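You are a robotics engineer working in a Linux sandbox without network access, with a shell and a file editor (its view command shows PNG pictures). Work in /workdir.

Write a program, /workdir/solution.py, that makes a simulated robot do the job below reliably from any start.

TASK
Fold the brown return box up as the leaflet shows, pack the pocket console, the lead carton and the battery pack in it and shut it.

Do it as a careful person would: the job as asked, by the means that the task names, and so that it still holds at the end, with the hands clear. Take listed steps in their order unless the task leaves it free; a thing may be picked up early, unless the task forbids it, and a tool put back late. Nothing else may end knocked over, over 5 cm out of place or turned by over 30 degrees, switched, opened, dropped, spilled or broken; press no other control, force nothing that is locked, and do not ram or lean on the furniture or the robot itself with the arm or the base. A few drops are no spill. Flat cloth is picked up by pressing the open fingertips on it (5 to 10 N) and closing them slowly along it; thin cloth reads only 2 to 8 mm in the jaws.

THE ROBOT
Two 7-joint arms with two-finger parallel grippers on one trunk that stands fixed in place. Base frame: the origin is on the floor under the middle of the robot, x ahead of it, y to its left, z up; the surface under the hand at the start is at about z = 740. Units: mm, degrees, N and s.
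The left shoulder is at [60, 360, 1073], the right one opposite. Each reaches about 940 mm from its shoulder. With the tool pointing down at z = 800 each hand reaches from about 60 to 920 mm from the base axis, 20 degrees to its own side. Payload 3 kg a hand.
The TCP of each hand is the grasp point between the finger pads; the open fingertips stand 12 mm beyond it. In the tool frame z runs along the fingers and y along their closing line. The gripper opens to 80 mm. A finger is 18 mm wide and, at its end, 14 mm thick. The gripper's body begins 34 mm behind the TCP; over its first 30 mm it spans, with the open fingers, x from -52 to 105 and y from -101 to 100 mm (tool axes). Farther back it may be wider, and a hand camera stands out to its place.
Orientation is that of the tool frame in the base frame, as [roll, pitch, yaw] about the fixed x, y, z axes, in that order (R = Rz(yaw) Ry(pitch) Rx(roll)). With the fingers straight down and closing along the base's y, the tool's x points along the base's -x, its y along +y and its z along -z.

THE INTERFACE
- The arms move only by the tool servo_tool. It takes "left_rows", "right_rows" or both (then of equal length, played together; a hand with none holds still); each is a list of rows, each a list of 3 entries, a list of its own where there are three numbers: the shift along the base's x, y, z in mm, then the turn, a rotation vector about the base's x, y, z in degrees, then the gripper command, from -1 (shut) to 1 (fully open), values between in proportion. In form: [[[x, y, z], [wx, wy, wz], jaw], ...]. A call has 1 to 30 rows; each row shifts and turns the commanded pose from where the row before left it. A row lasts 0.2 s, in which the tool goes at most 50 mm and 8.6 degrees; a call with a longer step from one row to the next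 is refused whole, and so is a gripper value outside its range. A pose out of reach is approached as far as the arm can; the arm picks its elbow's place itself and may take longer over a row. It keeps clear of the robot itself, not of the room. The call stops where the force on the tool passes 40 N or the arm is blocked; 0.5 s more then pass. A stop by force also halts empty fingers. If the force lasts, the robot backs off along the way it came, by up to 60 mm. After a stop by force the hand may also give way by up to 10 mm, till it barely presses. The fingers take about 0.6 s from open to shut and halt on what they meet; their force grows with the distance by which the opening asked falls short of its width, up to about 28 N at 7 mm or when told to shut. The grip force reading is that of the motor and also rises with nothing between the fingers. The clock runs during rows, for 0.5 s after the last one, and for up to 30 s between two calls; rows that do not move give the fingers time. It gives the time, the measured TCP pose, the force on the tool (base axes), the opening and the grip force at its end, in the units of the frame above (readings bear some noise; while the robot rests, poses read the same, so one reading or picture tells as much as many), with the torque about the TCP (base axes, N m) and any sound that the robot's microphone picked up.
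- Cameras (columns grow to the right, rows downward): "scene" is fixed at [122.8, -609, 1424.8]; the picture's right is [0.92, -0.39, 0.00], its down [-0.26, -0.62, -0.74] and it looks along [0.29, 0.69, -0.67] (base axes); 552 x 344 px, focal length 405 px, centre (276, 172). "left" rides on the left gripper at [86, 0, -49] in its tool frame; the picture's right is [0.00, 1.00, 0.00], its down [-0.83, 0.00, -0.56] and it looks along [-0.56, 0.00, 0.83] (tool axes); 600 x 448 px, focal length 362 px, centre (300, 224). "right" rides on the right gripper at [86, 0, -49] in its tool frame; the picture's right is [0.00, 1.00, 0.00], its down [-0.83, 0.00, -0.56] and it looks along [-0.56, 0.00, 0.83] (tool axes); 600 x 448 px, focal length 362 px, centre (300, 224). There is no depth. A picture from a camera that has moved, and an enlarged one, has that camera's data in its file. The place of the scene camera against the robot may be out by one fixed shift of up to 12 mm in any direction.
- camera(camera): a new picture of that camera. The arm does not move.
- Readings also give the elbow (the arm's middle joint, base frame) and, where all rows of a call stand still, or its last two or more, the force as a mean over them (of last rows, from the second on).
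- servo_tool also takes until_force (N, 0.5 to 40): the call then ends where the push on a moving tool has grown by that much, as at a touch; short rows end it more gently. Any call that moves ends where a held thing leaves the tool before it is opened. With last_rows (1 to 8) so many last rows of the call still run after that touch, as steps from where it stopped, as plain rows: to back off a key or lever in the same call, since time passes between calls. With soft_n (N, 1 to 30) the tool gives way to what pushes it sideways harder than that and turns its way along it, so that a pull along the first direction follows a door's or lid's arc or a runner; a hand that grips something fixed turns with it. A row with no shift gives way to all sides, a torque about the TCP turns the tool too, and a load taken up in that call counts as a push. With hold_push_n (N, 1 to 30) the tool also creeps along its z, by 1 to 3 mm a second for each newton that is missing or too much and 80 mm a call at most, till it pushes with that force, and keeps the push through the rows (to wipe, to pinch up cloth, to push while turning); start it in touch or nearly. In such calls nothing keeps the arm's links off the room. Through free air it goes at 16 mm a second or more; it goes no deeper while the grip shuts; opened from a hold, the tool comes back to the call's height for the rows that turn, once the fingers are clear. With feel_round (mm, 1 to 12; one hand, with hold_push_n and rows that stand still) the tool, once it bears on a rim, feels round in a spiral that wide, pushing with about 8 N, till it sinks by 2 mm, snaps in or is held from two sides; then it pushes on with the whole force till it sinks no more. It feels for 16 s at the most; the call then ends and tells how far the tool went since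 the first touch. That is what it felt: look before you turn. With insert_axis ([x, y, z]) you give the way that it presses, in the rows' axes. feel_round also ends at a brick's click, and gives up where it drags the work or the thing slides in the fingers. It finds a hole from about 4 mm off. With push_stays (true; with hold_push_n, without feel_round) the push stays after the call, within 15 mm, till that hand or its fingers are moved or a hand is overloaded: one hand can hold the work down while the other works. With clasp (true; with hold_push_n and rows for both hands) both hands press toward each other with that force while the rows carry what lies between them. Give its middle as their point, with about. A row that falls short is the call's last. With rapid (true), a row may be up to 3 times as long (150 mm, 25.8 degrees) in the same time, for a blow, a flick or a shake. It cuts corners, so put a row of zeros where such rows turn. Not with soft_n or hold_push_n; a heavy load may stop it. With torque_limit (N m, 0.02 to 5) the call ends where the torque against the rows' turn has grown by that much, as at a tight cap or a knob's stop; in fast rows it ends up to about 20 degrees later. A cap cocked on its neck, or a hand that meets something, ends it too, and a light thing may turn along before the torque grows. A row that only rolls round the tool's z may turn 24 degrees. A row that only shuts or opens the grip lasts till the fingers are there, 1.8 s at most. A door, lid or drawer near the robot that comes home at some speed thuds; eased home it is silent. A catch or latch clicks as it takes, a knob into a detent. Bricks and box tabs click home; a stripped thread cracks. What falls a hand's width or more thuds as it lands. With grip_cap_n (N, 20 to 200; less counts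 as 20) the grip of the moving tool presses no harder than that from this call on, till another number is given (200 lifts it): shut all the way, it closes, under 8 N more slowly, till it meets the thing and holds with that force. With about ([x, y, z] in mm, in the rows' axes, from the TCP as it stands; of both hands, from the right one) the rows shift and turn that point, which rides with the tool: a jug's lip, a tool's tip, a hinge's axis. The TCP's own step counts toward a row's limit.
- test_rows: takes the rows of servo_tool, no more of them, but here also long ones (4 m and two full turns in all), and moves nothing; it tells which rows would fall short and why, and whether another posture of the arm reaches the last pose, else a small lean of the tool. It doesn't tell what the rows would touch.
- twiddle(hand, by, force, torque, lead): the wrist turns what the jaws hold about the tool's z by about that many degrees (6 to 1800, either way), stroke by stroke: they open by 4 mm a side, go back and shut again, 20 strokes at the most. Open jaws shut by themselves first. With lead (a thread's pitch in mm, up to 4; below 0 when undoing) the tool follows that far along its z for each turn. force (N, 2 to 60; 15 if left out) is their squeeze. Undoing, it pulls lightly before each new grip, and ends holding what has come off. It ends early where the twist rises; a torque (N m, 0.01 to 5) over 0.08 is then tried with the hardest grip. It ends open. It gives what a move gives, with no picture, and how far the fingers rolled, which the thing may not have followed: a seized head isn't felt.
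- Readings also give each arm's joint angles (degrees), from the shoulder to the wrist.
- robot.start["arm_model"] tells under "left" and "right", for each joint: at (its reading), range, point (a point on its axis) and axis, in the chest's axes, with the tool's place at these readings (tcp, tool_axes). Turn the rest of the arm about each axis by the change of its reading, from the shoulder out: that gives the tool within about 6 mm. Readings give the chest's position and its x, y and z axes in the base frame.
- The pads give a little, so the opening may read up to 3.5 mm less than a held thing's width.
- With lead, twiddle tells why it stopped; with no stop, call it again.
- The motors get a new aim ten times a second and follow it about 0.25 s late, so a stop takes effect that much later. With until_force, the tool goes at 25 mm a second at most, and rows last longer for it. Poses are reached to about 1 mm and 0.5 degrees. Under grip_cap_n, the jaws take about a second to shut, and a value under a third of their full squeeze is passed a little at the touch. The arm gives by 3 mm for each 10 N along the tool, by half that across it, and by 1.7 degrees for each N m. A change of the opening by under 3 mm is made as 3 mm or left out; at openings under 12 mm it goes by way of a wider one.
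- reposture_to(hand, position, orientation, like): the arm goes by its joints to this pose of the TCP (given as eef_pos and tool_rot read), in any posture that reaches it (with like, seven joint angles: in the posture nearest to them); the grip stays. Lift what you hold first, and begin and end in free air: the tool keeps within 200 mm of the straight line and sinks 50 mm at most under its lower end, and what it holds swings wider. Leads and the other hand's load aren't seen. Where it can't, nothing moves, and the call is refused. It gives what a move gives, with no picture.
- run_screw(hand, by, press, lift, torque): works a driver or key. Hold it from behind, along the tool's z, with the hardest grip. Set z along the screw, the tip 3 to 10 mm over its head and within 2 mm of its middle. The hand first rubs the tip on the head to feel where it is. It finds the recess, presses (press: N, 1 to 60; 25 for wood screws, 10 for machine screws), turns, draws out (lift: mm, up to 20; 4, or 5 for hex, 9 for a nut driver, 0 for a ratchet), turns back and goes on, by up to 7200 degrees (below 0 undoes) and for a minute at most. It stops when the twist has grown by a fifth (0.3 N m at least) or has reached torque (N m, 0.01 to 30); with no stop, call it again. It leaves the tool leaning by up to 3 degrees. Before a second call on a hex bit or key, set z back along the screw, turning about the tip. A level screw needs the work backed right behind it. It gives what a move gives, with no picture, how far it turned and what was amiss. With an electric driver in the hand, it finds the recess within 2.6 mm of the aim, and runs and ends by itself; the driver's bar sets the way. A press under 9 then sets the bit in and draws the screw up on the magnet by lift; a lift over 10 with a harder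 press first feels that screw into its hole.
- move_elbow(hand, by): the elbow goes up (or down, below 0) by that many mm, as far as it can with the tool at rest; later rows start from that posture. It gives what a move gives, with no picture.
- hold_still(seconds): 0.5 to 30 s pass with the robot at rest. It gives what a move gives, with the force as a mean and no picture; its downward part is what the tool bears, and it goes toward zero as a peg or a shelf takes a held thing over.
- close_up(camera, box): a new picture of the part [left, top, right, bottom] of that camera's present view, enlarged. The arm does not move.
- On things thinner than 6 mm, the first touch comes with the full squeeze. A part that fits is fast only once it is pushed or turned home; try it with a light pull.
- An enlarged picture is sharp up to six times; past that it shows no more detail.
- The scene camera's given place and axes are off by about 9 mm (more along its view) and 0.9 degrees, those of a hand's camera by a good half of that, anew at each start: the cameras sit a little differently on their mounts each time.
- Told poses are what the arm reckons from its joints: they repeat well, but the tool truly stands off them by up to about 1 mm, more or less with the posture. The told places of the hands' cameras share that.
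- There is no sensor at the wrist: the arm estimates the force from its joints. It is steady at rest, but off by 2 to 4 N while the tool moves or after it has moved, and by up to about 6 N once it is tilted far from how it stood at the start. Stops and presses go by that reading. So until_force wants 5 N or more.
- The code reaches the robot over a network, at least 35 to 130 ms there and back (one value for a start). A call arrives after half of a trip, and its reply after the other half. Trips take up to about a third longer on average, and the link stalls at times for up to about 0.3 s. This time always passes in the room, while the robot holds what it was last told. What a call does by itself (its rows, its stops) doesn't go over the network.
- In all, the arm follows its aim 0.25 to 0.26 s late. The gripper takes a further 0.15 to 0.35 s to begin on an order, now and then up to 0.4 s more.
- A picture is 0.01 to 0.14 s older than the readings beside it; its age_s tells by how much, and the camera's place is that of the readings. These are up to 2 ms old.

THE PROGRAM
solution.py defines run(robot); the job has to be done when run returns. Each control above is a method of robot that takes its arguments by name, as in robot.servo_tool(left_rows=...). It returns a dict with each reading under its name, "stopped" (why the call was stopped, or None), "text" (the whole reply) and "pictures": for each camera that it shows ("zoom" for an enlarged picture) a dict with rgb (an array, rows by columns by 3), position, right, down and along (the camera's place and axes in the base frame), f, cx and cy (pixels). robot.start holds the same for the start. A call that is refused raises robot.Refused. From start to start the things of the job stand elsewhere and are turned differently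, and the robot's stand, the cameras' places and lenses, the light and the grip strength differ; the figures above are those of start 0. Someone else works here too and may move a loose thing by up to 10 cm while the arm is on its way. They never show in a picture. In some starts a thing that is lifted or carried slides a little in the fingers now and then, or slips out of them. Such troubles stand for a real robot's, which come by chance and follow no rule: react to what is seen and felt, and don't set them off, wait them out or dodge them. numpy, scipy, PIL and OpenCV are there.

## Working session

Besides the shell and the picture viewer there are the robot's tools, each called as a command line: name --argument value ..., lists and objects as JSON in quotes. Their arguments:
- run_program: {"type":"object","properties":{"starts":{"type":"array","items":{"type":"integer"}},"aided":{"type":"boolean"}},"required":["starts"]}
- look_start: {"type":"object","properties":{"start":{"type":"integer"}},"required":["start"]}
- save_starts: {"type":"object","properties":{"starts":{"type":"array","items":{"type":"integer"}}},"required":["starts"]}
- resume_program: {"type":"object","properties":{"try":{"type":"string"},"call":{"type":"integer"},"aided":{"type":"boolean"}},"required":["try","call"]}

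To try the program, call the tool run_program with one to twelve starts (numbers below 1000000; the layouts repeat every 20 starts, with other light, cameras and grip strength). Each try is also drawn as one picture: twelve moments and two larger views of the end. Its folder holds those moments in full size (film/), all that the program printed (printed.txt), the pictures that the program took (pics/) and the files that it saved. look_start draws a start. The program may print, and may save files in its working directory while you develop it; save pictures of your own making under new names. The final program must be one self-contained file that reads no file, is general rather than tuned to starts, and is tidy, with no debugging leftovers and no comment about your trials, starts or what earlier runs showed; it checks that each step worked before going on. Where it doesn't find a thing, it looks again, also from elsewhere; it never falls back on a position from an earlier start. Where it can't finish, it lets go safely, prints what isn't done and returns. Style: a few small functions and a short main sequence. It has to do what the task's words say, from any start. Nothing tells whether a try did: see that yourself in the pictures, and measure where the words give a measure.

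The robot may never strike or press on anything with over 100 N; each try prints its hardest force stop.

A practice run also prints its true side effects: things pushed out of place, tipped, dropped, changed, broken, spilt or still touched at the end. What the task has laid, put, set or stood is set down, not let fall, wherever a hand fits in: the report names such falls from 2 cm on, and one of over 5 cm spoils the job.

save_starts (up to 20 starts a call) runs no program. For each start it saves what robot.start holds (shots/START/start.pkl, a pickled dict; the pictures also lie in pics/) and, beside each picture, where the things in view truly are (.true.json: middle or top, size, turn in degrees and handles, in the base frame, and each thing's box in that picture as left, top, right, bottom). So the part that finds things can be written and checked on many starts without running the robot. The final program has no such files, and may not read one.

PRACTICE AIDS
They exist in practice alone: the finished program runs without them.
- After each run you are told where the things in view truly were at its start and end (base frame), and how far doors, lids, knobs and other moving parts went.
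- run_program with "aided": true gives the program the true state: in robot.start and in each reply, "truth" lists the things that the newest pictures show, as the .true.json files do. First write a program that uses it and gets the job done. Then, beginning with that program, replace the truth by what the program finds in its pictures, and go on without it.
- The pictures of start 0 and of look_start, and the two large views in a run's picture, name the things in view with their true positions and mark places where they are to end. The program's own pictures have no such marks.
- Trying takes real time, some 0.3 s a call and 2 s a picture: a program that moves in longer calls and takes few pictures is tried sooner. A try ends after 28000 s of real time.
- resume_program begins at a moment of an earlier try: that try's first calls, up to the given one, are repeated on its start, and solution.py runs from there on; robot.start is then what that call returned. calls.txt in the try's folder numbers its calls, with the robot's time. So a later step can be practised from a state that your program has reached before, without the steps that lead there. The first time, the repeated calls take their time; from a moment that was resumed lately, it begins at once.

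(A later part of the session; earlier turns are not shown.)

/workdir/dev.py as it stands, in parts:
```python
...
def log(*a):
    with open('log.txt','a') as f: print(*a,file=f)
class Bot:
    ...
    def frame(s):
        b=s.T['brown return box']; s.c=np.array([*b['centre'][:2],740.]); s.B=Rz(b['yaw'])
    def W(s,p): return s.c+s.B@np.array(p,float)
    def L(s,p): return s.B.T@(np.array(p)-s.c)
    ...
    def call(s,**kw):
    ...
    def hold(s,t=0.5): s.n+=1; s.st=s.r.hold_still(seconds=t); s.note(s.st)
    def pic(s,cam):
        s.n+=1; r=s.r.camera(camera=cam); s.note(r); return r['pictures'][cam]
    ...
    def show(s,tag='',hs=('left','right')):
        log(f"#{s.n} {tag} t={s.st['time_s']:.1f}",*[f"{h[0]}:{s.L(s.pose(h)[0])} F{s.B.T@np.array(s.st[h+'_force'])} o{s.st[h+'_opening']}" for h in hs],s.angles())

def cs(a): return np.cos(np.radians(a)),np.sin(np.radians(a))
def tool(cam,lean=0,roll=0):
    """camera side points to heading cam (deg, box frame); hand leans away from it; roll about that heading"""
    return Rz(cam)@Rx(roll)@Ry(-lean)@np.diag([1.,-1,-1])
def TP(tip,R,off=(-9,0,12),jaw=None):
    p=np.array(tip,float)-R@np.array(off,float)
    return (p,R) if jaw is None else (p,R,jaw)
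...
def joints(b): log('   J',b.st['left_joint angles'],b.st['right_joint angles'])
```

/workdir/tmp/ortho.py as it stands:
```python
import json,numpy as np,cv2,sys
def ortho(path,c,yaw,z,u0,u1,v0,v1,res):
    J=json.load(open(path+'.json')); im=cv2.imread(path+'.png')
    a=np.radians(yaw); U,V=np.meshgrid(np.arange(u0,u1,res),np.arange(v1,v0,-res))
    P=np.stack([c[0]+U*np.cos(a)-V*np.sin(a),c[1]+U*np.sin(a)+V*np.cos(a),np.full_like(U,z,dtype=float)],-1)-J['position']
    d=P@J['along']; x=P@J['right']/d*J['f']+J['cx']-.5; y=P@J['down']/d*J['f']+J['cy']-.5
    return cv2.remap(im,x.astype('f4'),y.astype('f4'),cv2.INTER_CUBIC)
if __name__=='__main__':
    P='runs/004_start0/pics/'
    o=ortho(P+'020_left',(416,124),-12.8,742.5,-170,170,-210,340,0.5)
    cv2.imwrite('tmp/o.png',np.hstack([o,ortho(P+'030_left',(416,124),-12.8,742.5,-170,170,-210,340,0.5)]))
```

View /workdir/tmp/m.png

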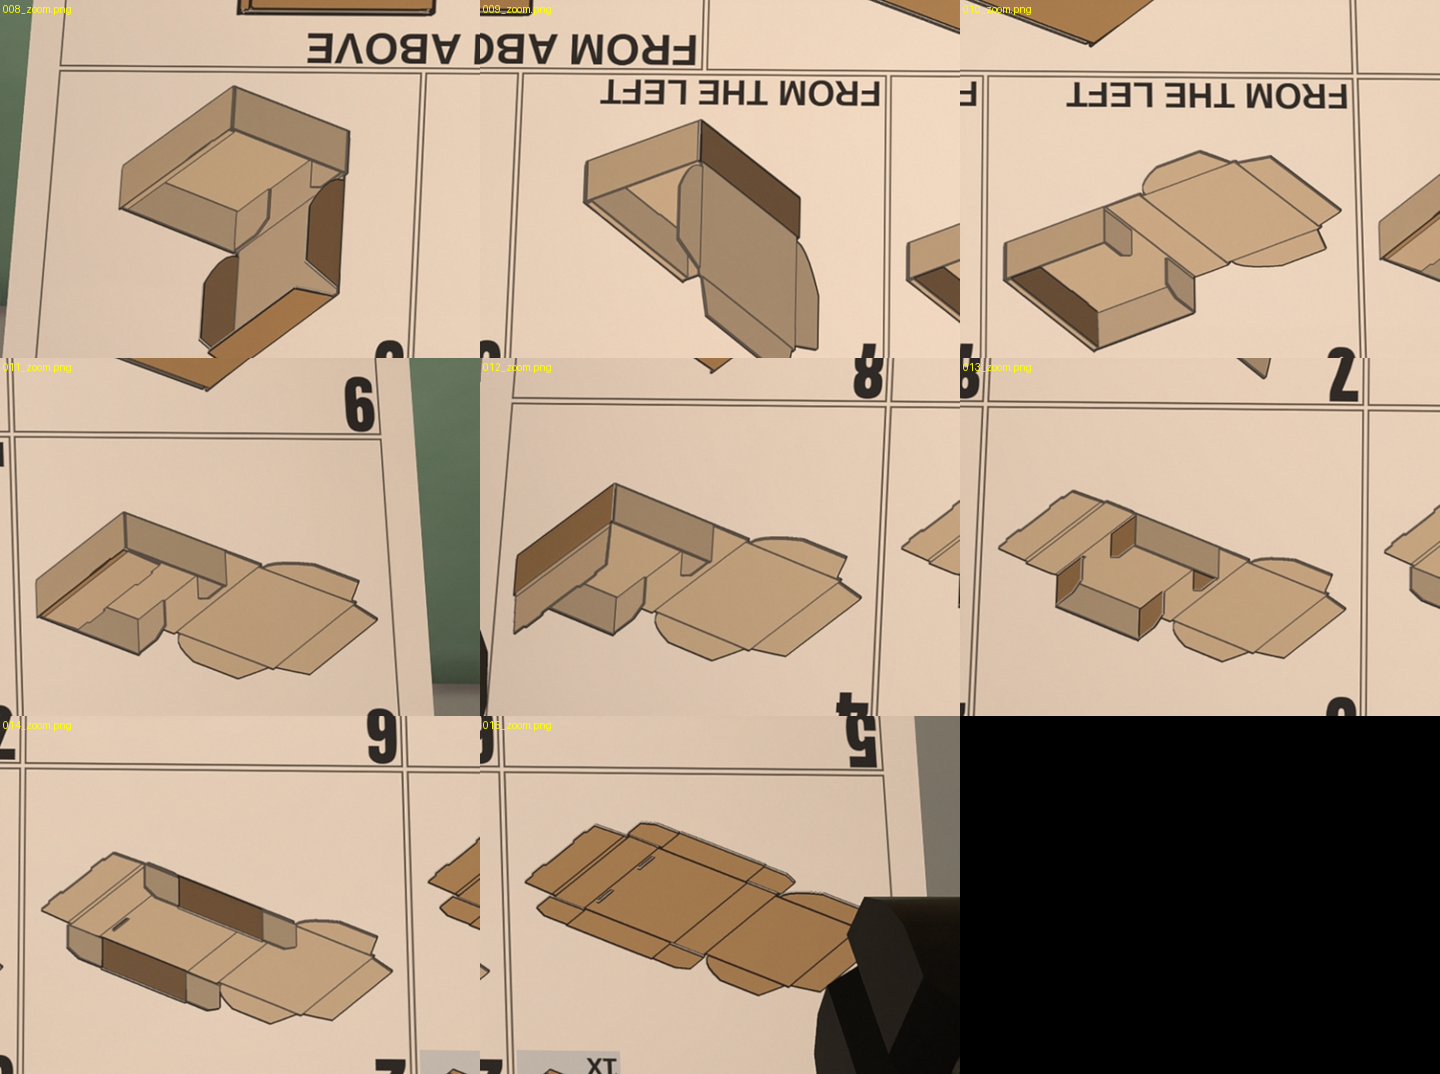

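```bash
cd /workdir && python3 -c "
import json
for t in json.load(open('shots/0/pics/000_scene.true.json'))['things']: print(t)
"; python3 tmp/ortho.py; cat l pm; cat runs/014_start5/log.txt | cut -c1-250 | tail -40
```

```text
{'name': 'brown return box', 'centre': [416.0, 124.0, 741.0], 'size': [193.0, 153.0, 3.0], 'yaw': -13.0, 'tilt': 0, 'foot_top_z': [740.0, 743.0], 'box': [233, 138, 317, 183]}
{'name': 'pocket console', 'centre': [365.0, -288.0, 757.0], 'size': [112.0, 54.0, 18.0], 'yaw': -9.0, 'tilt': 0, 'foot_top_z': [748.0, 766.0], 'box': [297, 277, 365, 318]}
{'name': 'brown return box inside', 'top': [417.0, 126.0, 743.0], 'size': [166.0, 116.0], 'yaw': -13.0}
{'name': 'lead carton', 'centre': [384.0, -200.0, 758.0], 'size': [85.0, 42.0, 20.0], 'yaw': -16.0, 'tilt': 0, 'foot_top_z': [748.0, 768.0], 'box': [295, 243, 342, 269]}
{'name': 'battery pack', 'centre': [403.0, -117.0, 756.0], 'size': [58.0, 44.0, 17.0], 'yaw': -6.0, 'tilt': 0, 'foot_top_z': [748.0, 765.0], 'box': [293, 212, 325, 237]}
{'name': 'box leaflet', 'centre': [769.0, 80.0, 873.0], 'size': [420.0, 193.0, 265.0], 'yaw': -90.0, 'tilt': 0, 'foot_top_z': [740.0, 1005.0], 'box': [332, 42, 513, 200]}
{'name': 'order board', 'centre': [382.0, -209.0, 744.0], 'size': [150.0, 280.0, 8.0], 'yaw': -12.0, 'tilt': 0, 'foot_top_z': [740.0, 748.0], 'box': [271, 208, 380, 339]}
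{'name': 'brown return box right back ear', 'centre': [558.0, 196.0, 741.0], 'handles': [[559.0, 219.0, 741.0]], 'moves': 'turns', 'axis': [0.98, -0.22, 0.0], 'pivot': [552.0, 168.0, 741.0], 'now': 0.0, 'shut_open': [90.0, 0.0], 'box': [301, 125, 321, 139]}
{'name': 'brown return box right lid wing', 'centre': [570.0, 297.0, 741.0], 'handles': [[588.0, 305.0, 741.0]], 'moves': 'turns', 'axis': [-0.22, -0.98, 0.0], 'pivot': [550.0, 298.0, 741.0], 'now': 0.0, 'shut_open': [90.0, 0.0], 'box': [290, 102, 309, 126]}
{'name': 'brown return box right side', 'centre': [536.0, 97.0, 741.0], 'moves': 'turns', 'axis': [-0.22, -0.98, 0.0], 'pivot': [511.0, 103.0, 741.0], 'now': 0.0, 'shut_open': [90.0, 0.0], 'box': [304, 137, 337, 175]}
{'name': 'brown return box back wall', 'centre': [439.0, 224.0, 741.0], 'moves': 'turns', 'axis': [0.98, -0.22, 0.0], 'pivot': [433.0, 199.0, 741.0], 'now': -0.0, 'shut_open': [90.0, 0.0], 'box': [232, 127, 304, 144]}
{'name': 'brown return box lid', 'centre': [460.0, 318.0, 741.0], 'moves': 'turns', 'axis': [0.98, -0.22, 0.0], 'pivot': [445.0, 248.0, 741.0], 'now': 0.0, 'shut_open': [90.0, 0.0], 'box': [229, 100, 299, 133]}
{'name': 'brown return box inner wall', 'centre': [381.0, -32.0, 741.0], 'handles': [[378.0, -48.0, 741.0]], 'moves': 'turns', 'axis': [-0.98, 0.22, 0.0], 'pivot': [387.0, -7.0, 741.0], 'now': -0.0, 'shut_open': [90.0, 0.0], 'box': [241, 192, 325, 217]}
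{'name': 'brown return box right front ear', 'centre': [513.0, -3.0, 741.0], 'handles': [[504.0, -24.0, 741.0]], 'moves': 'turns', 'axis': [-0.98, 0.22, 0.0], 'pivot': [520.0, 26.0, 741.0], 'now': -0.0, 'shut_open': [90.0, 0.0], 'box': [318, 173, 340, 192]}
{'name': 'brown return box wall top', 'centre': [388.0, -4.0, 741.0], 'moves': 'turns', 'axis': [-0.98, 0.22, 0.0], 'pivot': [388.0, 0.0, 741.0], 'now': -0.0, 'shut_open': [90.0, 0.0], 'box': [241, 190, 321, 200]}
{'name': 'yellow cloth', 'centre': [749.0, -363.0, 766.0], 'corners': [[678.0, -418.0, 746.0], [782.0, -482.0, 754.0], [794.0, -286.0, 744.0], [741.0, -258.0, 741.0]], 'top_z': 823.0, 'own_corners': [[750.0, -381.0, 741.0], [741.0, -258.0, 741.0], [727.0, -443.0, 755.0], [770.0, -477.0, 741.0]], 'lies_open': 0.2, 'box': [480, 228, 552, 313]}
#!/bin/bash
d=$(ls -d /workdir/runs/* | tail -1); echo $d; cut -c1-${1:-220} $d/log.txt
#!/bin/bash
# montage of the last N pictures of the newest run
d=$(ls -d /workdir/runs/* | tail -1); python3 /workdir/tmp/mont.py /workdir/tmp/m.png ${2:-2} ${3:-1} $(ls $d/pics/*.png | tail -${1:-4})
#1 start t=70.9 l:[-19.9  59.5  18. ] F[-4.8  0.2 22.7] o0.0 r:[168.3 -28.   32.7] F[ 0.3 -0.2  1.3] o0.0 sR=17 | [470.0, 63.0, 741.0] y-13.0 t0
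#4 held t=76.9 l:[-69.8  38.9  17.9] F[-6.5  0.3 22.4] o0.0 r:[168.3 -28.   32.7] F[ 1.4 -0.2  2.2] o0.0 sR=17 | [470.0, 63.0, 741.0] y-13.0 t0
#6 push136 [ 67.6 -30.6  33.1] F [0.9 0.2 7.7] [-6.1  0.4 22.3] 131.1 sR=131 | [469.0, 63.0, 741.0] y-13.0 t0
#7    back [129.9 -30.8  33.5] F [1.1 1.1 1.3] [-5.8  0.1 22.5] 66.7 sR=67 | [470.0, 63.0, 741.0] y-13.0 t0
#8 push136 [ 67.8 -30.6  32.2] F [0.3 0.7 5.8] [-5.2  0.2 21.4] 131.9 sR=132 | [470.0, 63.0, 741.0] y-13.0 t0
#9    held [ 67.8 -30.6  32.1] F [0.1 0.2 5.6] [-5.2  0.2 22. ] 132.1 sR=132 | [470.0, 63.0, 741.0] y-13.0 t0
#10    back [130.3 -30.8  33.2] F [1.2 1.  2.2] [-5.1 -0.7 23.7] 76.0 sR=76 | [470.0, 63.0, 741.0] y-13.0 t0
#11 push136 [ 68.1 -30.5  31.7] F [ 2.8 -0.8  5.6] [-4.1 -0.8 22. ] 132.4 sR=132 | [470.0, 63.0, 741.0] y-13.0 t0
#12    held [ 68.  -30.7  31.6] F [2.8 1.2 5.3] [-3.7 -1.  21.9] 132.6 sR=133 | [470.0, 63.0, 741.0] y-13.0 t0
#13    back [130.1 -30.7  33.8] F [0.6 1.4 2.7] [-3.9 -0.9 22.3] 78.6 sR=79 | [470.0, 63.0, 741.0] y-13.0 t0
#14 push136 [ 68.2 -31.2  31.9] F [-0.4  1.   6.9] [-3.7 -0.9 21.8] 132.1 sR=132 | [470.0, 63.0, 741.0] y-13.0 t0
#15    held [ 68.3 -31.3  31.7] F [-0.1  1.   6.8] [-2.6 -0.6 21.6] 132.3 sR=132 | [470.0, 63.0, 741.0] y-13.0 t0
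#16    back [130.3 -30.7  33.2] F [ 0.3 -0.   2.3] [-2.9 -0.6 22.1] 78.6 sR=79 | [470.0, 63.0, 741.0] y-13.0 t0
#17 push136 [ 68.3 -31.2  31.2] F [1.4 2.1 7.1] [-2.5 -0.5 21.3] 132.9 sR=133 | [470.0, 63.0, 741.0] y-13.0 t0
#18    held [ 68.3 -31.5  31.1] F [1.9 1.8 5.9] [-2.5 -0.1 21.3] 133.0 sR=133 | [470.0, 63.0, 741.0] y-14.0 t0
#19    back [129.8 -31.3  32.8] F [-1.2  1.7  2.5] [-2.3 -0.4 21. ] 79.0 sR=79 | [470.0, 63.0, 741.0] y-14.0 t0
#20 push136 [ 68.3 -31.4  31.7] F [ 1.4 -0.4  4.7] [-2.4 -0.2 21.2] 132.1 sR=132 | [470.0, 63.0, 741.0] y-14.0 t0
#21    held [ 68.1 -31.4  31.2] F [ 1.8 -0.2  4.7] [-2.4  0.6 21. ] 132.8 sR=133 | [470.0, 63.0, 741.0] y-14.0 t0
#22    held [ 68.3 -31.7  31.2] F [ 2.1 -0.2  4.4] [-2.3  0.5 21.1] 132.8 sR=133 | [470.0, 63.0, 741.0] y-14.0 t0
#23    back [129.8 -31.6  32.5] F [-0.9  1.7  2.2] [-2.6  0.5 21.7] 79.0 sR=79 | [470.0, 63.0, 741.0] y-14.0 t0
#24 30s [129.9 -31.7  32.7] F [-0.6  1.7  2.1] [-1.9  0.7 20.9] 79.0 sR=79 | [470.0, 63.0, 741.0] y-14.0 t0
#25 60s [129.9 -31.7  32.7] F [-0.8  1.7  1.9] [-1.7  0.7 20.6] 79.0 sR=79 | [470.0, 63.0, 741.0] y-14.0 t0
388.08340525627136
```

View /workdir/tmp/o.png

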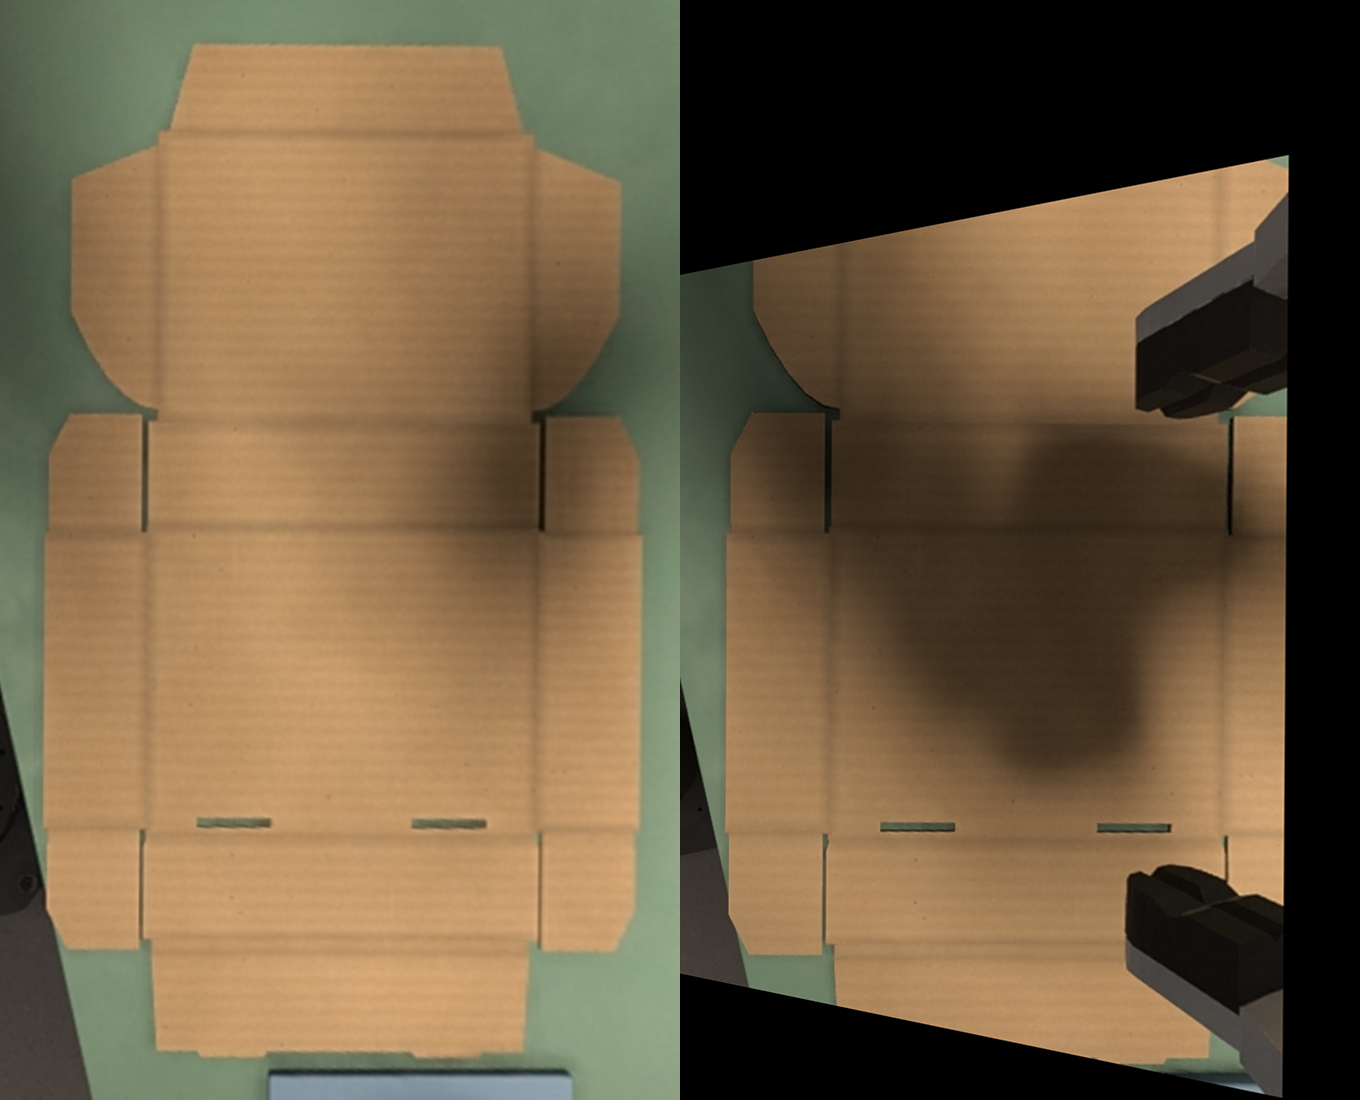

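```bash
cd /workdir && cat >> dev.py <<'EOF'

def mv(b,mm=30,deg=6,kw={},**paths):
    """hands move together along their own waypoint lists (box frame)"""
    rows={h:b.rows(h,[(b.W(p[0]),b.B@p[1],*p[2:]) for p in P],mm,deg) for h,P in paths.items()}
    n=max(map(len,rows.values()))
    for h in rows: rows[h]+=[[[0,0,0],[0,0,0],float(b.jaw[h])]]*(n-len(rows[h]))
    for i in range(0,n,30):
        if b.call(**{h+'_rows':r[i:i+30] for h,r in rows.items()},**kw)['stopped']: return False
    return True
def here(b,h,dz=0,jaw=None):
    p,R=b.cmd[h]; o=(b.L(p)+[0,0,dz],b.B.T@R)
    return o if jaw is None else (*o,jaw)
def pin(b,h,u,v,R,jaw=1,z=3,d=6,up=60):
    mv(b,**{h:[TP((u,v,z+up),R,jaw=jaw),TP((u,v,z+3),R)]}); mv(b,mm=2,**{h:[TP((u,v,z-d),R)]})
def unpin(b,h,up=70): mv(b,mm=20,**{h:[here(b,h,up)]})
class Fold:
    def __init__(s,at,out,L,R,gap=0):
        s.at=np.array([*at,0.]); s.e=np.array([*cs(out),0.]); s.L=L; s.R=R
        s.off=np.array([-9,-np.sign(R[:,1]@s.e)*(14+gap/2),12]); s.jaw=gap/40-1
    def P(s,r,z): return TP(s.at+s.e*r+[0,0,z],s.R,s.off,s.jaw)
    def edge(s,a,d): c,n=cs(a); return s.P((s.L-d)*c+1.3*n,1.5+(s.L-d)*n-1.3*c)
    def tip(s,a):
        c,n=cs(a)
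        if a<=90: return s.P(s.L*c+1.5*n,max(1,1.5+s.L*n-1.5*c-10))
        return s.P((s.L-10)*c+1.5*n,1.5+(s.L-10)*n-1.5*c)
def lift(b,h,f,d=4,top=22,end=60,cam=None):
    mv(b,**{h:[f.P(f.L+8,60),f.P(f.L+8,5)]})
    mv(b,mm=3,**{h:[f.P(f.L+6,.3),f.edge(0,d)]}); b.show('preload')
    mv(b,mm=2.5,**{h:[f.edge(a,d) for a in np.linspace(0,top,5)[1:]]})
    if cam: b.pic(cam)
    b.show('lifted')
    mv(b,mm=5,**{h:[f.edge(top-4,0),f.edge(10,-3),f.P(f.L+4,1)]})
    if cam: b.pic(cam)
    b.show('released')
    mv(b,mm=6,**{h:[f.tip(a) for a in np.arange(10,end+1,10)]}); b.show('raised')
EOF
cat > solution.py <<'EOF'
import sys; sys.path.insert(0,'/workdir')
from dev import *
def run(robot):
    b=Bot(robot); b.frame(); b.pic('scene'); b.show('start')
    RL,RR=tool(-90,35),tool(90,35)
    far=Fold((96.5,12),0,51.5,RL); near=Fold((-96.5,-12),180,51.5,RR)
    mv(b,left=[far.P(60,150)],right=[TP((0,-25,150),RR)])
    pin(b,'right',0,-25,RR)
    lift(b,'left',far,cam='scene'); mv(b,left=[far.P(50,40),far.P(50,80)]); b.show('far')
    unpin(b,'right'); mv(b,right=[near.P(60,80)]); pin(b,'left',0,25,RL)
    lift(b,'right',near,cam='scene'); mv(b,right=[near.P(58,25)]); unpin(b,'left')
    mv(b,left=[far.P(58,80),far.P(58,15)],right=[near.P(58,15)]); b.pic('scene'); b.show('both')
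    for a0,a1 in ((30,90),(100,140)):
        mv(b,mm=8,left=[far.tip(a) for a in range(a0,a1+1,10)],right=[near.tip(a) for a in range(a0,a1+1,10)]); b.show(f'sq{a1}')
    b.hold(6); b.pic('scene'); b.show('held'); joints(b)
    mv(b,mm=10,left=[far.tip(a) for a in range(130,65,-10)]+[far.P(25,110)],right=[near.tip(a) for a in range(130,65,-10)]+[near.P(25,110)])
    b.pic('scene'); b.show('done'); log(time.time()-b.t0)
EOF
```

```text
(no output)
```

run_program --starts '[5]' --aided true

```text
start 5: the program ran to its end; ended at 59 s after 33 calls; force stops 0; side effects: none; picture: runs/016_start5/film.png
truly, at the start (base frame, mm): brown return box middle [469.0, 63.0, 741.0], turned -12.0 degrees; pocket console middle [431.0, -269.0, 757.0], turned -72.0 degrees; brown return box inside top [469.0, 65.0, 743.0], turned -12.0 degrees; lead carton middle [518.0, -245.0, 758.0], turned -79.0 degrees; battery pack middle [600.0, -223.0, 756.0], turned -69.0 degrees; order board middle [508.0, -248.0, 744.0], turned -75.0 degrees; brown return box front wall middle [448.0, -37.0, 741.0], turned to -0.0 degrees (shut 90.0, open 0.0); brown return box back wall middle [491.0, 163.0, 741.0], turned to -0.0 degrees (shut 90.0, open 0.0); brown return box right side middle [589.0, 38.0, 741.0], turned to 0.0 degrees (shut 90.0, open 0.0); brown return box wall top middle [442.0, -65.0, 741.0], turned to -0.0 degrees (shut 90.0, open 0.0); brown return box left side middle [350.0, 89.0, 741.0], turned to 0.0 degrees (shut 90.0, open 0.0); brown return box right front ear middle [567.0, -62.0, 741.0], turned to -0.0 degrees (shut 90.0, open 0.0); brown return box right back ear middle [610.0, 137.0, 741.0], turned to 0.0 degrees (shut 90.0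, open 0.0); brown return box inner wall middle [436.0, -93.0, 741.0], turned to -0.0 degrees (shut 90.0, open 0.0); brown return box left front ear middle [328.0, -11.0, 741.0], turned to -0.0 degrees (shut 90.0, open 0.0); brown return box left back ear middle [371.0, 188.0, 741.0], turned to 0.0 degrees (shut 90.0, open 0.0)
truly, at the end (base frame, mm): brown return box middle [470.0, 64.0, 741.0], turned -12.0 degrees; brown return box inside top [470.0, 65.0, 743.0], turned -12.0 degrees; lead carton middle [518.0, -245.0, 758.0], turned -79.0 degrees; battery pack middle [600.0, -223.0, 756.0], turned -69.0 degrees; brown return box right side middle [590.0, 39.0, 744.0], turned to 5.2 degrees (shut 90.0, open 0.0); brown return box left side middle [350.0, 89.0, 742.0], turned to 0.0 degrees (shut 90.0, open 0.0); brown return box left front ear middle [330.0, -12.0, 742.0], turned to 0.0 degrees (shut 90.0, open 0.0); brown return box right back ear middle [610.0, 138.0, 744.0], turned to -0.0 degrees (shut 90.0, open 0.0); brown return box right front ear middle [568.0, -62.0, 744.0], turned to -0.0 degrees (shut 90.0, open 0.0); brown return box left back ear middle [371.0, 188.0, 742.0], turned to 0.0 degrees (shut 90.0, open 0.0); brown return box front wall middle [449.0, -36.0, 742.0], turned to 0.0 degrees (shut 90.0, open 0.0); brown return box back wall middle [491.0, 164.0, 741.0], turned to 0.0 degrees (shut 90.0, open 0.0); brown return box wall top middle [443.0, -65.0, 742.0], turned to -0.0 degrees (shut 90.0, open 0.0); brown return box right lid wing middle [621.0, 239.0, 742.0], turned to 0.0 degrees (shut 90.0, open 0.0); brown return box inner wall middle [437.0, -92.0, 742.0], turned to -0.0 degrees (shut 90.0, open 0.0); brown return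 box left lid wing middle [402.0, 285.0, 742.0], turned to 0.0 degrees (shut 90.0, open 0.0)
truly, parts that move: brown return box front wall turns from 90 (shut) to 0 (open) degrees: -0 at the start, -0 to -0 on the way, 0 at the end; brown return box back wall turns from 90 (shut) to 0 (open) degrees: -0 at the start, -0 to -0 on the way, 0 at the end; brown return box right side turns from 90 (shut) to 0 (open) degrees: 0 at the start, 0 to 19.7 on the way, 5.2 at the end; brown return box wall top turns from 90 (shut) to 0 (open) degrees: -0 at the start, -0 to -0 on the way, -0 at the end; brown return box left side turns from 90 (shut) to 0 (open) degrees: 0 at the start, 0 to 0 on the way, 0 at the end; brown return box right front ear turns from 90 (shut) to 0 (open) degrees: -0 at the start, -0 to -0 on the way, -0 at the end; brown return box right back ear turns from 90 (shut) to 0 (open) degrees: 0 at the start, 0 to 0 on the way, -0 at the end; brown return box inner wall turns from 90 (shut) to 0 (open) degrees: -0 at the start, -0 to -0 on the way, -0 at the end
```

```bash
cd /workdir && ./l
```

```text
/workdir/runs/016_start5
#1 start t=0.0 l:[ 13.3  -1.2 267.4] F[ 0.  -0.2  0. ] o80.1 r:[  36.3 -354.   242.7] F[ 0.  -0.1  0. ] o80.1  | [469.0, 63.0, 741.0] y-12.0 t0
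#6 preload t=11.4 l:[160.1  10.6  16.7] F[ 5.5 -1.2 -0.9] o0.0 r:[ -0.8 -25.1  17.2] F[-2.7 -0.4 14.8] o80.1 sR=1 | [469.0, 64.0, 741.0] y-12.0 t0
#8 lifted t=13.6 l:[156.6  10.8  33.7] F[ 4.5  0.4 -2.5] o0.0 r:[ -0.9 -25.   17.2] F[-2.9 -0.2 15.2] o80.1 sR=20 | [469.0, 64.0, 741.0] y-12.0 t0
#10 released t=15.7 l:[166.1   9.7  17. ] F[-1.6 -0.2  1.2] o0.0 r:[ -0.9 -25.   17.2] F[-3.  -0.1 15.4] o80.1 sR=4 | [469.0, 64.0, 741.0] y-12.0 t0
#11 raised t=18.6 l:[137.8   9.7  51.7] F[ 0.2 -1.  -1.6] o0.0 r:[ -0.9 -25.   17.2] F[-2.8 -0.2 15.1] o80.1 sR=5 | [469.0, 64.0, 741.0] y-12.0 t0
#12 far t=19.9 l:[160.    9.9  95.4] F[ 0.3 -0.4 -0.8] o0.0 r:[ -0.9 -25.   17.2] F[-1.9  0.4 14.3] o80.1 sR=5 | [469.0, 64.0, 741.0] y-12.0 t0
#18 preload t=30.3 l:[ 2.  23.1 18.1] F[-1.  -0.1 12.9] o79.8 r:[-160.3  -12.2   15.8] F[-2.1 -0.   3.5] o0.0 sR=5 | [470.0, 64.0, 741.0] y-12.0 t0
#20 lifted t=32.6 l:[ 2.4 23.2 18.1] F[ 0.4 -0.2 12.6] o79.8 r:[-155.9  -12.1   33.6] F[1.4 1.4 2.4] o0.0 sR=5 | [470.0, 64.0, 741.0] y-12.0 t0
#22 released t=34.7 l:[ 2.4 23.2 18.1] F[ 0.5 -0.6 12.2] o79.8 r:[-166.9  -11.9   16.9] F[1.4 0.3 4.7] o0.0 sR=5 | [470.0, 64.0, 741.0] y-12.0 t0
#23 raised t=37.7 l:[ 2.4 23.2 18.1] F[-0.1  0.1 13. ] o79.8 r:[-137.6  -11.7   51.3] F[-0.6  0.6  1.4] o0.0 sR=5 | [470.0, 64.0, 741.0] y-12.0 t0
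#27 both t=42.7 l:[169.8   9.3  31.6] F[-1.6  0.2  0.5] o0.0 r:[-168.7  -12.    31.1] F[0.4 0.9 2.4] o0.0 sR=5 | [470.0, 64.0, 741.0] y-12.0 t0
#28 sq90 t=46.3 l:[112.9   9.7  59.7] F[-0.3 -0.7  0.5] o0.0 r:[-112.9  -11.2   59.3] F[0.4 0.7 1.7] o0.0 sR=5 | [470.0, 64.0, 741.0] y-12.0 t0
#29 sq140 t=47.9 l:[80.1 10.  45.8] F[-1.  -0.5 -0.8] o0.0 r:[-79.8 -11.6  45.9] F[1.8 1.5 2.9] o0.0 sR=5 | [470.0, 64.0, 741.0] y-12.0 t0
#31 held t=54.6 l:[80.2  9.8 45.9] F[-0.9 -0.3 -0.9] o0.0 r:[-79.9 -11.6  45.9] F[2.  1.6 2.9] o0.0 sR=5 | [470.0, 64.0, 741.0] y-12.0 t0
   J [12.5, 34.2, 14.9, 120.1, 56.7, 31.3, 51.9] [35.6, 31.4, 19.4, 123.3, 128.3, 7.3, 24.6]
#33 done t=58.4 l:[135.6   9.  126.2] F[-1.4 -0.5 -0.6] o0.0 r:[-135.6  -11.3  126.1] F[-0.2  1.7  2.1] o0.0 sR=5 | [470.0, 64.0, 741.0] y-12.0 t0
62.778929710388184
```

```bash
cd /workdir && python3 - <<'EOF'
s=open('dev.py').read()
s=s[:s.index('def lift(')]
s=s.replace("z=3,d=6,up=60","z=3,d=9,up=60")
s+='''    def arc(s,a,d): c,n=cs(a); return s.P((s.L-d)*c+1.5*n,1.5+(s.L-d)*n-1.5*c)
def F(b,h): return b.B.T@np.array(b.st[h+'_force'])
def lift(b,h,f,top=40,end=60,cam=None,want=9):
    mv(b,**{h:[f.P(f.L+9,60),f.P(f.L+9,5)]})
    mv(b,mm=3,**{h:[f.P(f.L+8,0),f.P(f.L+4,0)]}); f0=F(b,h)@f.e; d=3
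    while d<13:
        mv(b,mm=3,**{h:[f.arc(0,d)]}); b.show(f'preload{d}')
        if F(b,h)@f.e-f0>want: break
        d+=2
    for a in range(10,top+1,10):
        mv(b,mm=2.5,**{h:[f.arc(a-5,d),f.arc(a,d)]})
        if cam: b.pic(cam)
        b.show(f'lifted{a}',[h])
    mv(b,mm=10,**{h:[f.P(f.L+8,f.L*cs(top)[1]-5),f.P(f.L+8,1)]})
    if cam: b.pic(cam)
    b.show('released',[h])
    mv(b,mm=5,**{h:[f.arc(a,7) for a in np.arange(1,end+2,10)]}); b.show('raised',[h])
'''
open('dev.py','w').write(s)
EOF
sed -i 's/far.tip(a)/far.arc(a,10)/g; s/near.tip(a)/near.arc(a,10)/g; s/range(a0,a1+1,10)/range(a0,a1+1,10)/; s/((30,90),(100,140))/((10,90),(100,140))/; s/far.P(58,15)/far.P(58,7)/; s/near.P(58,15)/near.P(58,7)/' solution.py
```

```text
(no output)
```

run_program --starts '[5]' --aided true

```text
start 5: the program ran to its end; ended at 15 s after 9 calls; force stops 1, the hardest at 40 N; side effects: parcel is still touched; picture: runs/017_start5/film.png
truly, at the start (base frame, mm): brown return box middle [469.0, 63.0, 741.0], turned -12.0 degrees; pocket console middle [431.0, -269.0, 757.0], turned -72.0 degrees; brown return box inside top [469.0, 65.0, 743.0], turned -12.0 degrees; lead carton middle [518.0, -245.0, 758.0], turned -79.0 degrees; battery pack middle [600.0, -223.0, 756.0], turned -69.0 degrees; order board middle [508.0, -248.0, 744.0], turned -75.0 degrees; brown return box front wall middle [448.0, -37.0, 741.0], turned to -0.0 degrees (shut 90.0, open 0.0); brown return box back wall middle [491.0, 163.0, 741.0], turned to -0.0 degrees (shut 90.0, open 0.0); brown return box right side middle [589.0, 38.0, 741.0], turned to 0.0 degrees (shut 90.0, open 0.0); brown return box wall top middle [442.0, -65.0, 741.0], turned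 to -0.0 degrees (shut 90.0, open 0.0); brown return box left side middle [350.0, 89.0, 741.0], turned to 0.0 degrees (shut 90.0, open 0.0); brown return box right front ear middle [567.0, -62.0, 741.0], turned to -0.0 degrees (shut 90.0, open 0.0); brown return box right back ear middle [610.0, 137.0, 741.0], turned to 0.0 degrees (shut 90.0, open 0.0); brown return box inner wall middle [436.0, -93.0, 741.0], turned to -0.0 degrees (shut 90.0, open 0.0); brown return box left front ear middle [328.0, -11.0, 741.0], turned to -0.0 degrees (shut 90.0, open 0.0); brown return box left back ear middle [371.0, 188.0, 741.0], turned to 0.0 degrees (shut 90.0, open 0.0)
truly, at the end (base frame, mm): brown return box middle [467.0, 64.0, 741.0], turned -12.0 degrees; pocket console middle [431.0, -269.0, 757.0], turned -72.0 degrees; brown return box inside top [467.0, 65.0, 743.0], turned -12.0 degrees; battery pack middle [600.0, -223.0, 756.0], turned -69.0 degrees; brown return box right side middle [586.0, 39.0, 742.0], turned to 0.9 degrees (shut 90.0, open 0.0); brown return box front wall middle [446.0, -37.0, 742.0], turned to 0.0 degrees (shut 90.0, open 0.0); brown return box right back ear middle [607.0, 139.0, 742.0], turned to 0.0 degrees (shut 90.0, open 0.0); brown return box wall top middle [440.0, -65.0, 742.0], turned to -0.0 degrees (shut 90.0, open 0.0); brown return box right front ear middle [566.0, -61.0, 742.0], turned to -0.0 degrees (shut 90.0, open 0.0); brown return box left side middle [347.0, 88.0, 742.0], turned to 0.0 degrees (shut 90.0, open 0.0); brown return box back wall middle [487.0, 164.0, 742.0], turned to 0.0 degrees (shut 90.0, open 0.0); brown return box inner wall middle [435.0, -93.0, 742.0], turned to -0.0 degrees (shut 90.0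, open 0.0); brown return box left front ear middle [327.0, -12.0, 742.0], turned to 0.0 degrees (shut 90.0, open 0.0); brown return box left back ear middle [368.0, 188.0, 742.0], turned to 0.0 degrees (shut 90.0, open 0.0); brown return box right lid wing middle [617.0, 240.0, 742.0], turned to 0.0 degrees (shut 90.0, open 0.0); brown return box lid middle [507.0, 259.0, 742.0], turned to -0.0 degrees (shut 90.0, open 0.0)
truly, parts that move: brown return box front wall turns from 90 (shut) to 0 (open) degrees: -0 at the start, -0 to -0 on the way, 0 at the end; brown return box back wall turns from 90 (shut) to 0 (open) degrees: -0 at the start, -0 to -0 on the way, 0 at the end; brown return box right side turns from 90 (shut) to 0 (open) degrees: 0 at the start, 0 to 1.3 on the way, 0.9 at the end; brown return box wall top turns from 90 (shut) to 0 (open) degrees: -0 at the start, -0 to -0 on the way, -0 at the end; brown return box left side turns from 90 (shut) to 0 (open) degrees: 0 at the start, 0 to 0 on the way, 0 at the end; brown return box right front ear turns from 90 (shut) to 0 (open) degrees: -0 at the start, -0 to -0 on the way, -0 at the end; brown return box right back ear turns from 90 (shut) to 0 (open) degrees: 0 at the start, 0 to 0 on the way, 0 at the end; brown return box inner wall turns from 90 (shut) to 0 (open) degrees: -0 at the start, -0 to -0 on the way, -0 at the end
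```

```bash
cd /workdir && ./l
```

```text
/workdir/runs/017_start5
#1 start t=0.0 l:[ 13.3  -1.2 267.4] F[ 0.  -0.2  0. ] o80.1 r:[  36.3 -354.   242.7] F[ 0.  -0.1  0. ] o80.1  | [469.0, 63.0, 741.0] y-12.0 t0
  OFF right [-0.4 -0.8  8.1]
#7 preload3 t=12.7 l:[160.7  10.2  17.3] F[ 4.9 -0.4 -1.1] o0.0 r:[ -0.4 -25.3  17.1] F[-3.2 -1.8 23.5] o80.1 sR=1 | [469.0, 63.0, 741.0] y-12.0 t0
#8 preload5 t=13.6 l:[159.4  11.   17.4] F[ 9.  -0.6 -1. ] o0.0 r:[ -0.9 -25.1  17.1] F[-3.8 -2.2 23.5] o80.1 sR=1 | [468.0, 64.0, 741.0] y-12.0 t0
  TXT stopped in row 1 (right hand): the force on the tool passed its limit at 40 N (the readings are from after the stop); the commanded pose is now the measured one
#9 STOPPED t=14.6 l:[158.6  11.5  16.9] F[-0.8 -0.1 -0.4] o0.0 r:[ -1.  -25.2  18. ] F[0.8 1.6 2.1] o80.1 sR=1 | [467.0, 64.0, 742.0] y-12.0 t0
```

```bash
cd /workdir && sed -i 's/z=3,d=9,up=60/z=3,d=7,up=60/; s/want=9/want=6.5/; s/if e>8:/if e>10:/' dev.py && cat runs/017_start5/calls.txt | cut -c1-200
```

```text
1 0.1 s camera
2 4.3 s servo_tool
3 6.0 s servo_tool
4 8.1 s servo_tool
5 10.0 s servo_tool
6 11.5 s servo_tool
7 12.7 s servo_tool
8 13.6 s servo_tool
9 14.6 s servo_tool
```

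run_program --starts '[5]' --aided true

```text
start 5: the program ran to its end; ended at 73 s after 50 calls; force stops 0; side effects: none; picture: runs/018_start5/film.png
truly, at the start (base frame, mm): brown return box middle [469.0, 63.0, 741.0], turned -12.0 degrees; pocket console middle [431.0, -269.0, 757.0], turned -72.0 degrees; brown return box inside top [469.0, 65.0, 743.0], turned -12.0 degrees; lead carton middle [518.0, -245.0, 758.0], turned -79.0 degrees; battery pack middle [600.0, -223.0, 756.0], turned -69.0 degrees; order board middle [508.0, -248.0, 744.0], turned -75.0 degrees; brown return box front wall middle [448.0, -37.0, 741.0], turned to -0.0 degrees (shut 90.0, open 0.0); brown return box back wall middle [491.0, 163.0, 741.0], turned to -0.0 degrees (shut 90.0, open 0.0); brown return box right side middle [589.0, 38.0, 741.0], turned to 0.0 degrees (shut 90.0, open 0.0); brown return box wall top middle [442.0, -65.0, 741.0], turned to -0.0 degrees (shut 90.0, open 0.0); brown return box left side middle [350.0, 89.0, 741.0], turned to 0.0 degrees (shut 90.0, open 0.0); brown return box right front ear middle [567.0, -62.0, 741.0], turned to -0.0 degrees (shut 90.0, open 0.0); brown return box right back ear middle [610.0, 137.0, 741.0], turned to 0.0 degrees (shut 90.0, open 0.0); brown return box inner wall middle [436.0, -93.0, 741.0], turned to -0.0 degrees (shut 90.0, open 0.0); brown return box left front ear middle [328.0, -11.0, 741.0], turned to -0.0 degrees (shut 90.0, open 0.0); brown return box left back ear middle [371.0, 188.0, 741.0], turned to 0.0 degrees (shut 90.0, open 0.0)
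truly, at the end (base frame, mm): brown return box middle [469.0, 65.0, 742.0], turned -11.0 degrees; brown return box inside top [470.0, 66.0, 743.0], turned -11.0 degrees; lead carton middle [518.0, -245.0, 758.0], turned -79.0 degrees; battery pack middle [600.0, -223.0, 756.0], turned -69.0 degrees; brown return box right side middle [569.0, 46.0, 767.0], turned to 79.3 degrees (shut 90.0, open 0.0); brown return box left side middle [370.0, 83.0, 767.0], turned to 79.6 degrees (shut 90.0, open 0.0); brown return box left front ear middle [350.0, -17.0, 766.0], turned to -1.3 degrees (shut 90.0, open 0.0); brown return box right back ear middle [588.0, 146.0, 766.0], turned to -1.4 degrees (shut 90.0, open 0.0); brown return box right front ear middle [550.0, -55.0, 766.0], turned to -1.4 degrees (shut 90.0, open 0.0); brown return box left back ear middle [388.0, 183.0, 766.0], turned to -1.3 degrees (shut 90.0, open 0.0); brown return box front wall middle [450.0, -36.0, 742.0], turned to 0.0 degrees (shut 90.0, open 0.0); brown return box back wall middle [488.0, 165.0, 742.0], turned to -0.0 degrees (shut 90.0, open 0.0); brown return box wall top middle [445.0, -64.0, 742.0], turned to -0.0 degrees (shut 90.0, open 0.0); brown return box right lid wing middle [616.0, 243.0, 742.0], turned to 0.1 degrees (shut 90.0, open 0.0); brown return box inner wall middle [440.0, -92.0, 742.0], turned to -0.0 degrees (shut 90.0, open 0.0); brown return box left lid wing middle [397.0, 284.0, 742.0], turned to 0.0 degrees (shut 90.0, open 0.0)
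truly, parts that move: brown return box front wall turns from 90 (shut) to 0 (open) degrees: -0 at the start, -0 to -0 on the way, 0 at the end; brown return box back wall turns from 90 (shut) to 0 (open) degrees: -0 at the start, -0.9 to -0 on the way, -0 at the end; brown return box right side turns from 90 (shut) to 0 (open) degrees: 0 at the start, 0 to 135.6 on the way, 79.3 at the end; brown return box wall top turns from 90 (shut) to 0 (open) degrees: -0 at the start, -0 to -0 on the way, -0 at the end; brown return box left side turns from 90 (shut) to 0 (open) degrees: 0 at the start, 0 to 136 on the way, 79.6 at the end; brown return box right front ear turns from 90 (shut) to 0 (open) degrees: -0 at the start, -1.6 to -0 on the way, -1.4 at the end; brown return box right back ear turns from 90 (shut) to 0 (open) degrees: 0 at the start, -1.6 to 0 on the way, -1.4 at the end; brown return box inner wall turns from 90 (shut) to 0 (open) degrees: -0 at the start, -0 to -0 on the way, -0 at the end
```

```bash
cd /workdir && ./l
```

```text
/workdir/runs/018_start5
#1 start t=0.0 l:[ 13.3  -1.2 267.4] F[ 0.  -0.2  0. ] o80.1 r:[  36.3 -354.   242.7] F[ 0.  -0.1  0. ] o80.1  | [469.0, 63.0, 741.0] y-12.0 t0
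#7 preload3 t=12.7 l:[160.6  10.2  17.1] F[ 4.8 -0.4 -1.2] o0.0 r:[ -0.4 -25.3  17.1] F[-2.6 -1.2 21.3] o80.1 sR=2 | [469.0, 63.0, 741.0] y-12.0 t0
#8 preload5 t=13.6 l:[159.5  10.9  16.7] F[ 8.4 -0.3 -1. ] o0.0 r:[ -1.  -25.2  17.1] F[-3.5 -1.7 21. ] o80.1 sR=1 | [468.0, 64.0, 741.0] y-12.0 t0
#10 lifted10 t=15.0 l:[158.5  11.2  23.8] F[ 4.8 -0.4 -2.6] o0.0 sR=10 | [468.0, 64.0, 741.0] y-12.0 t0
#12 lifted20 t=16.6 l:[156.5  11.2  31.8] F[ 4.9 -0.1 -3.6] o0.0 sR=19 | [468.0, 64.0, 741.0] y-12.0 t0
#14 lifted30 t=18.3 l:[153.7  11.   40.1] F[ 4.5  0.4 -2.7] o0.0 sR=29 | [468.0, 64.0, 741.0] y-12.0 t0
#16 lifted40 t=19.9 l:[149.   11.2  46.7] F[ 6.1 -0.4 -1.6] o0.0 sR=38 | [468.0, 64.0, 741.0] y-12.0 t0
#18 released t=21.9 l:[169.4  10.4  16.5] F[-1.9 -0.3  0.6] o0.0 sR=14 | [468.0, 64.0, 741.0] y-12.0 t0
#19 raised t=25.7 l:[133.4   9.8  54.8] F[ 2.3  0.8 -2.2] o0.0 sR=63 | [468.0, 64.0, 741.0] y-12.0 t0
#20 far t=27.0 l:[159.4  10.1  95.3] F[-0.1  0.4 -0.1] o0.0 r:[ -1.1 -25.2  17.6] F[-3.1 -0.9 20.7] o80.1 sR=28 | [468.0, 64.0, 741.0] y-12.0 t0
#27 preload3 t=38.2 l:[ 0.1 23.5 17.8] F[-4.8  0.  16.1] o80.1 r:[-161.3  -11.9   15.3] F[-4.8  0.3  6.8] o0.0 sR=28 | [469.0, 64.0, 741.0] y-12.0 t0
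#28 preload5 t=39.1 l:[ 1.2 23.7 17.9] F[-3.  -0.8 17.9] o79.8 r:[-159.7  -11.9   15.2] F[-5.9 -0.   5.9] o0.0 sR=28 | [470.0, 64.0, 741.0] y-12.0 t0
#29 preload7 t=40.0 l:[ 1.8 24.1 18. ] F[-1.2 -1.6 17. ] o79.8 r:[-158.5  -12.1   15.2] F[-6.8  1.2  3.1] o0.0 sR=28 | [471.0, 64.0, 741.0] y-11.0 t0
#31 lifted10 t=41.4 r:[-157.6  -12.2   21.6] F[-6.5 -0.5 -0.2] o0.0 sL=7 sR=28 | [472.0, 64.0, 741.0] y-11.0 t0
#33 lifted20 t=43.0 r:[-156.   -12.3   28.1] F[-6.8 -0.4  0.1] o0.0 sL=15 sR=28 | [472.0, 64.0, 741.0] y-11.0 t0
#35 lifted30 t=44.7 r:[-153.2  -12.2   36.1] F[-5.9 -0.4  1.1] o0.0 sL=24 sR=28 | [472.0, 64.0, 741.0] y-11.0 t0
#37 lifted40 t=46.3 r:[-149.1  -12.3   43.1] F[-7.6 -0.8  1.1] o0.0 sL=34 sR=28 | [472.0, 64.0, 741.0] y-11.0 t0
#39 released t=48.3 r:[-170.   -12.4   16.3] F[0.9 1.3 4.2] o0.0 sL=12 sR=28 | [472.0, 64.0, 741.0] y-11.0 t0
#40 raised t=52.2 r:[-134.9  -12.    53.8] F[-2.2  2.1  0.1] o0.0 sL=58 sR=28 | [472.0, 64.0, 741.0] y-11.0 t0
#44 both t=57.2 l:[168.6  10.   22.8] F[-0.2  1.  -0.9] o0.0 r:[-168.7  -11.9   22.1] F[1.4 1.8 3.1] o0.0 sL=26 sR=28 | [471.0, 64.0, 742.0] y-11.0 t0
#45 sq90 t=60.2 l:[112.8  10.6  59. ] F[ 3.1  0.3 -1.5] o0.0 r:[-112.8  -11.8   57.9] F[-2.4  2.3  2.6] o0.0 sL=80 sR=98 bw=-1 | [476.0, 63.0, 747.0] y-11.0 t0
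#46 sq140 t=61.9 l:[80.8 10.5 46.5] F[4.2 0.1 1.9] o0.0 r:[-82.4 -12.1  44.7] F[-6.5  0.6  3.7] o0.0 sL=135 sR=135 ebL=-1 | [469.0, 65.0, 741.0] y-10.0 t0
#48 held t=68.5 l:[80.7 10.7 46.3] F[3.9 0.2 1.2] o0.0 r:[-81.6 -11.6  44.6] F[-5.3  0.8  2.7] o0.0 sL=136 sR=136 efR=-2 ebL=-2 ebR=-2 | [469.0, 65.0, 741.0] y-10.0 t0
   J [13.5, 33.9, 13.8, 120.1, 57.6, 31.5, 51.3] [35.6, 31.4, 19.4, 123.6, 127.8, 7.8, 25.0]
#50 done t=72.3 l:[134.8  10.5 126. ] F[-0.4  0.7 -1.3] o0.0 r:[-134.7  -12.5  125.4] F[0.1 0.8 1.6] o0.0 sL=80 sR=79 efL=-1 efR=-1 ebL=-1 ebR=-1 | [469.0, 65.0, 742.0] y-11.0 t0
103.78692698478699
```

```bash
cd /workdir && cat >> dev.py <<'EOF'
def ear_path(su,sv,R,angles,z=20,rho=44,lean=10):
    out=[]
    for a in angles:
        c,n=cs(a); d=np.array([-su*n,sv*c,0]); nn=np.array([su*c,sv*n,0])
        sup=9*abs(R[:,0]@nn)+14*abs(R[:,1]@nn)+1.5
        p=np.array([su*(96.5+z*np.tan(np.radians(lean))),sv*73,z])+d*rho+nn*sup
        out.append(TP(p,R,(0,0,12),-1))
    return out
def ear(b,h,su,sv,R,peak,wait=0,cam='scene',z=20):
    P=ear_path(su,sv,R,[-25],z)[0]
    mv(b,**{h:[(P[0]+[0,0,55],R,-1),P]})
    mv(b,mm=12,**{h:ear_path(su,sv,R,range(-10,91,20),z)}); b.pic(cam); b.show('ear90',[h])
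    mv(b,mm=12,**{h:ear_path(su,sv,R,np.linspace(105,peak,4),z)})
    if wait: b.hold(wait)
    b.pic(cam); b.show(f'ear{peak}',[h])
    P=ear_path(su,sv,R,np.linspace(peak,60,6),z)
    mv(b,mm=15,**{h:P+[(P[-1][0]+[0,0,55],R)]}); b.pic(cam); b.show('rest',[h])
EOF
cat > solution.py <<'EOF'
import sys; sys.path.insert(0,'/workdir')
from dev import *
def run(robot):
    b=Bot(robot); b.frame(); b.show('start')
    RL,RR,V=tool(-90,35),tool(90,35),tool(180)
    mv(b,right=[TP((0,-160,110),RR)]); pin(b,'right',0,-160,RR,d=4)
    ear(b,'left',1,1,V,150); ear(b,'left',-1,1,V,165); joints(b)
    mv(b,left=[TP((0,200,110),RL)]); unpin(b,'right',100); pin(b,'left',0,200,RL,d=4)
    ear(b,'right',1,-1,V,150,3); joints(b); ear(b,'right',-1,-1,V,140,6); joints(b)
    log(time.time()-b.t0)
EOF
```

```text
(no output)
```

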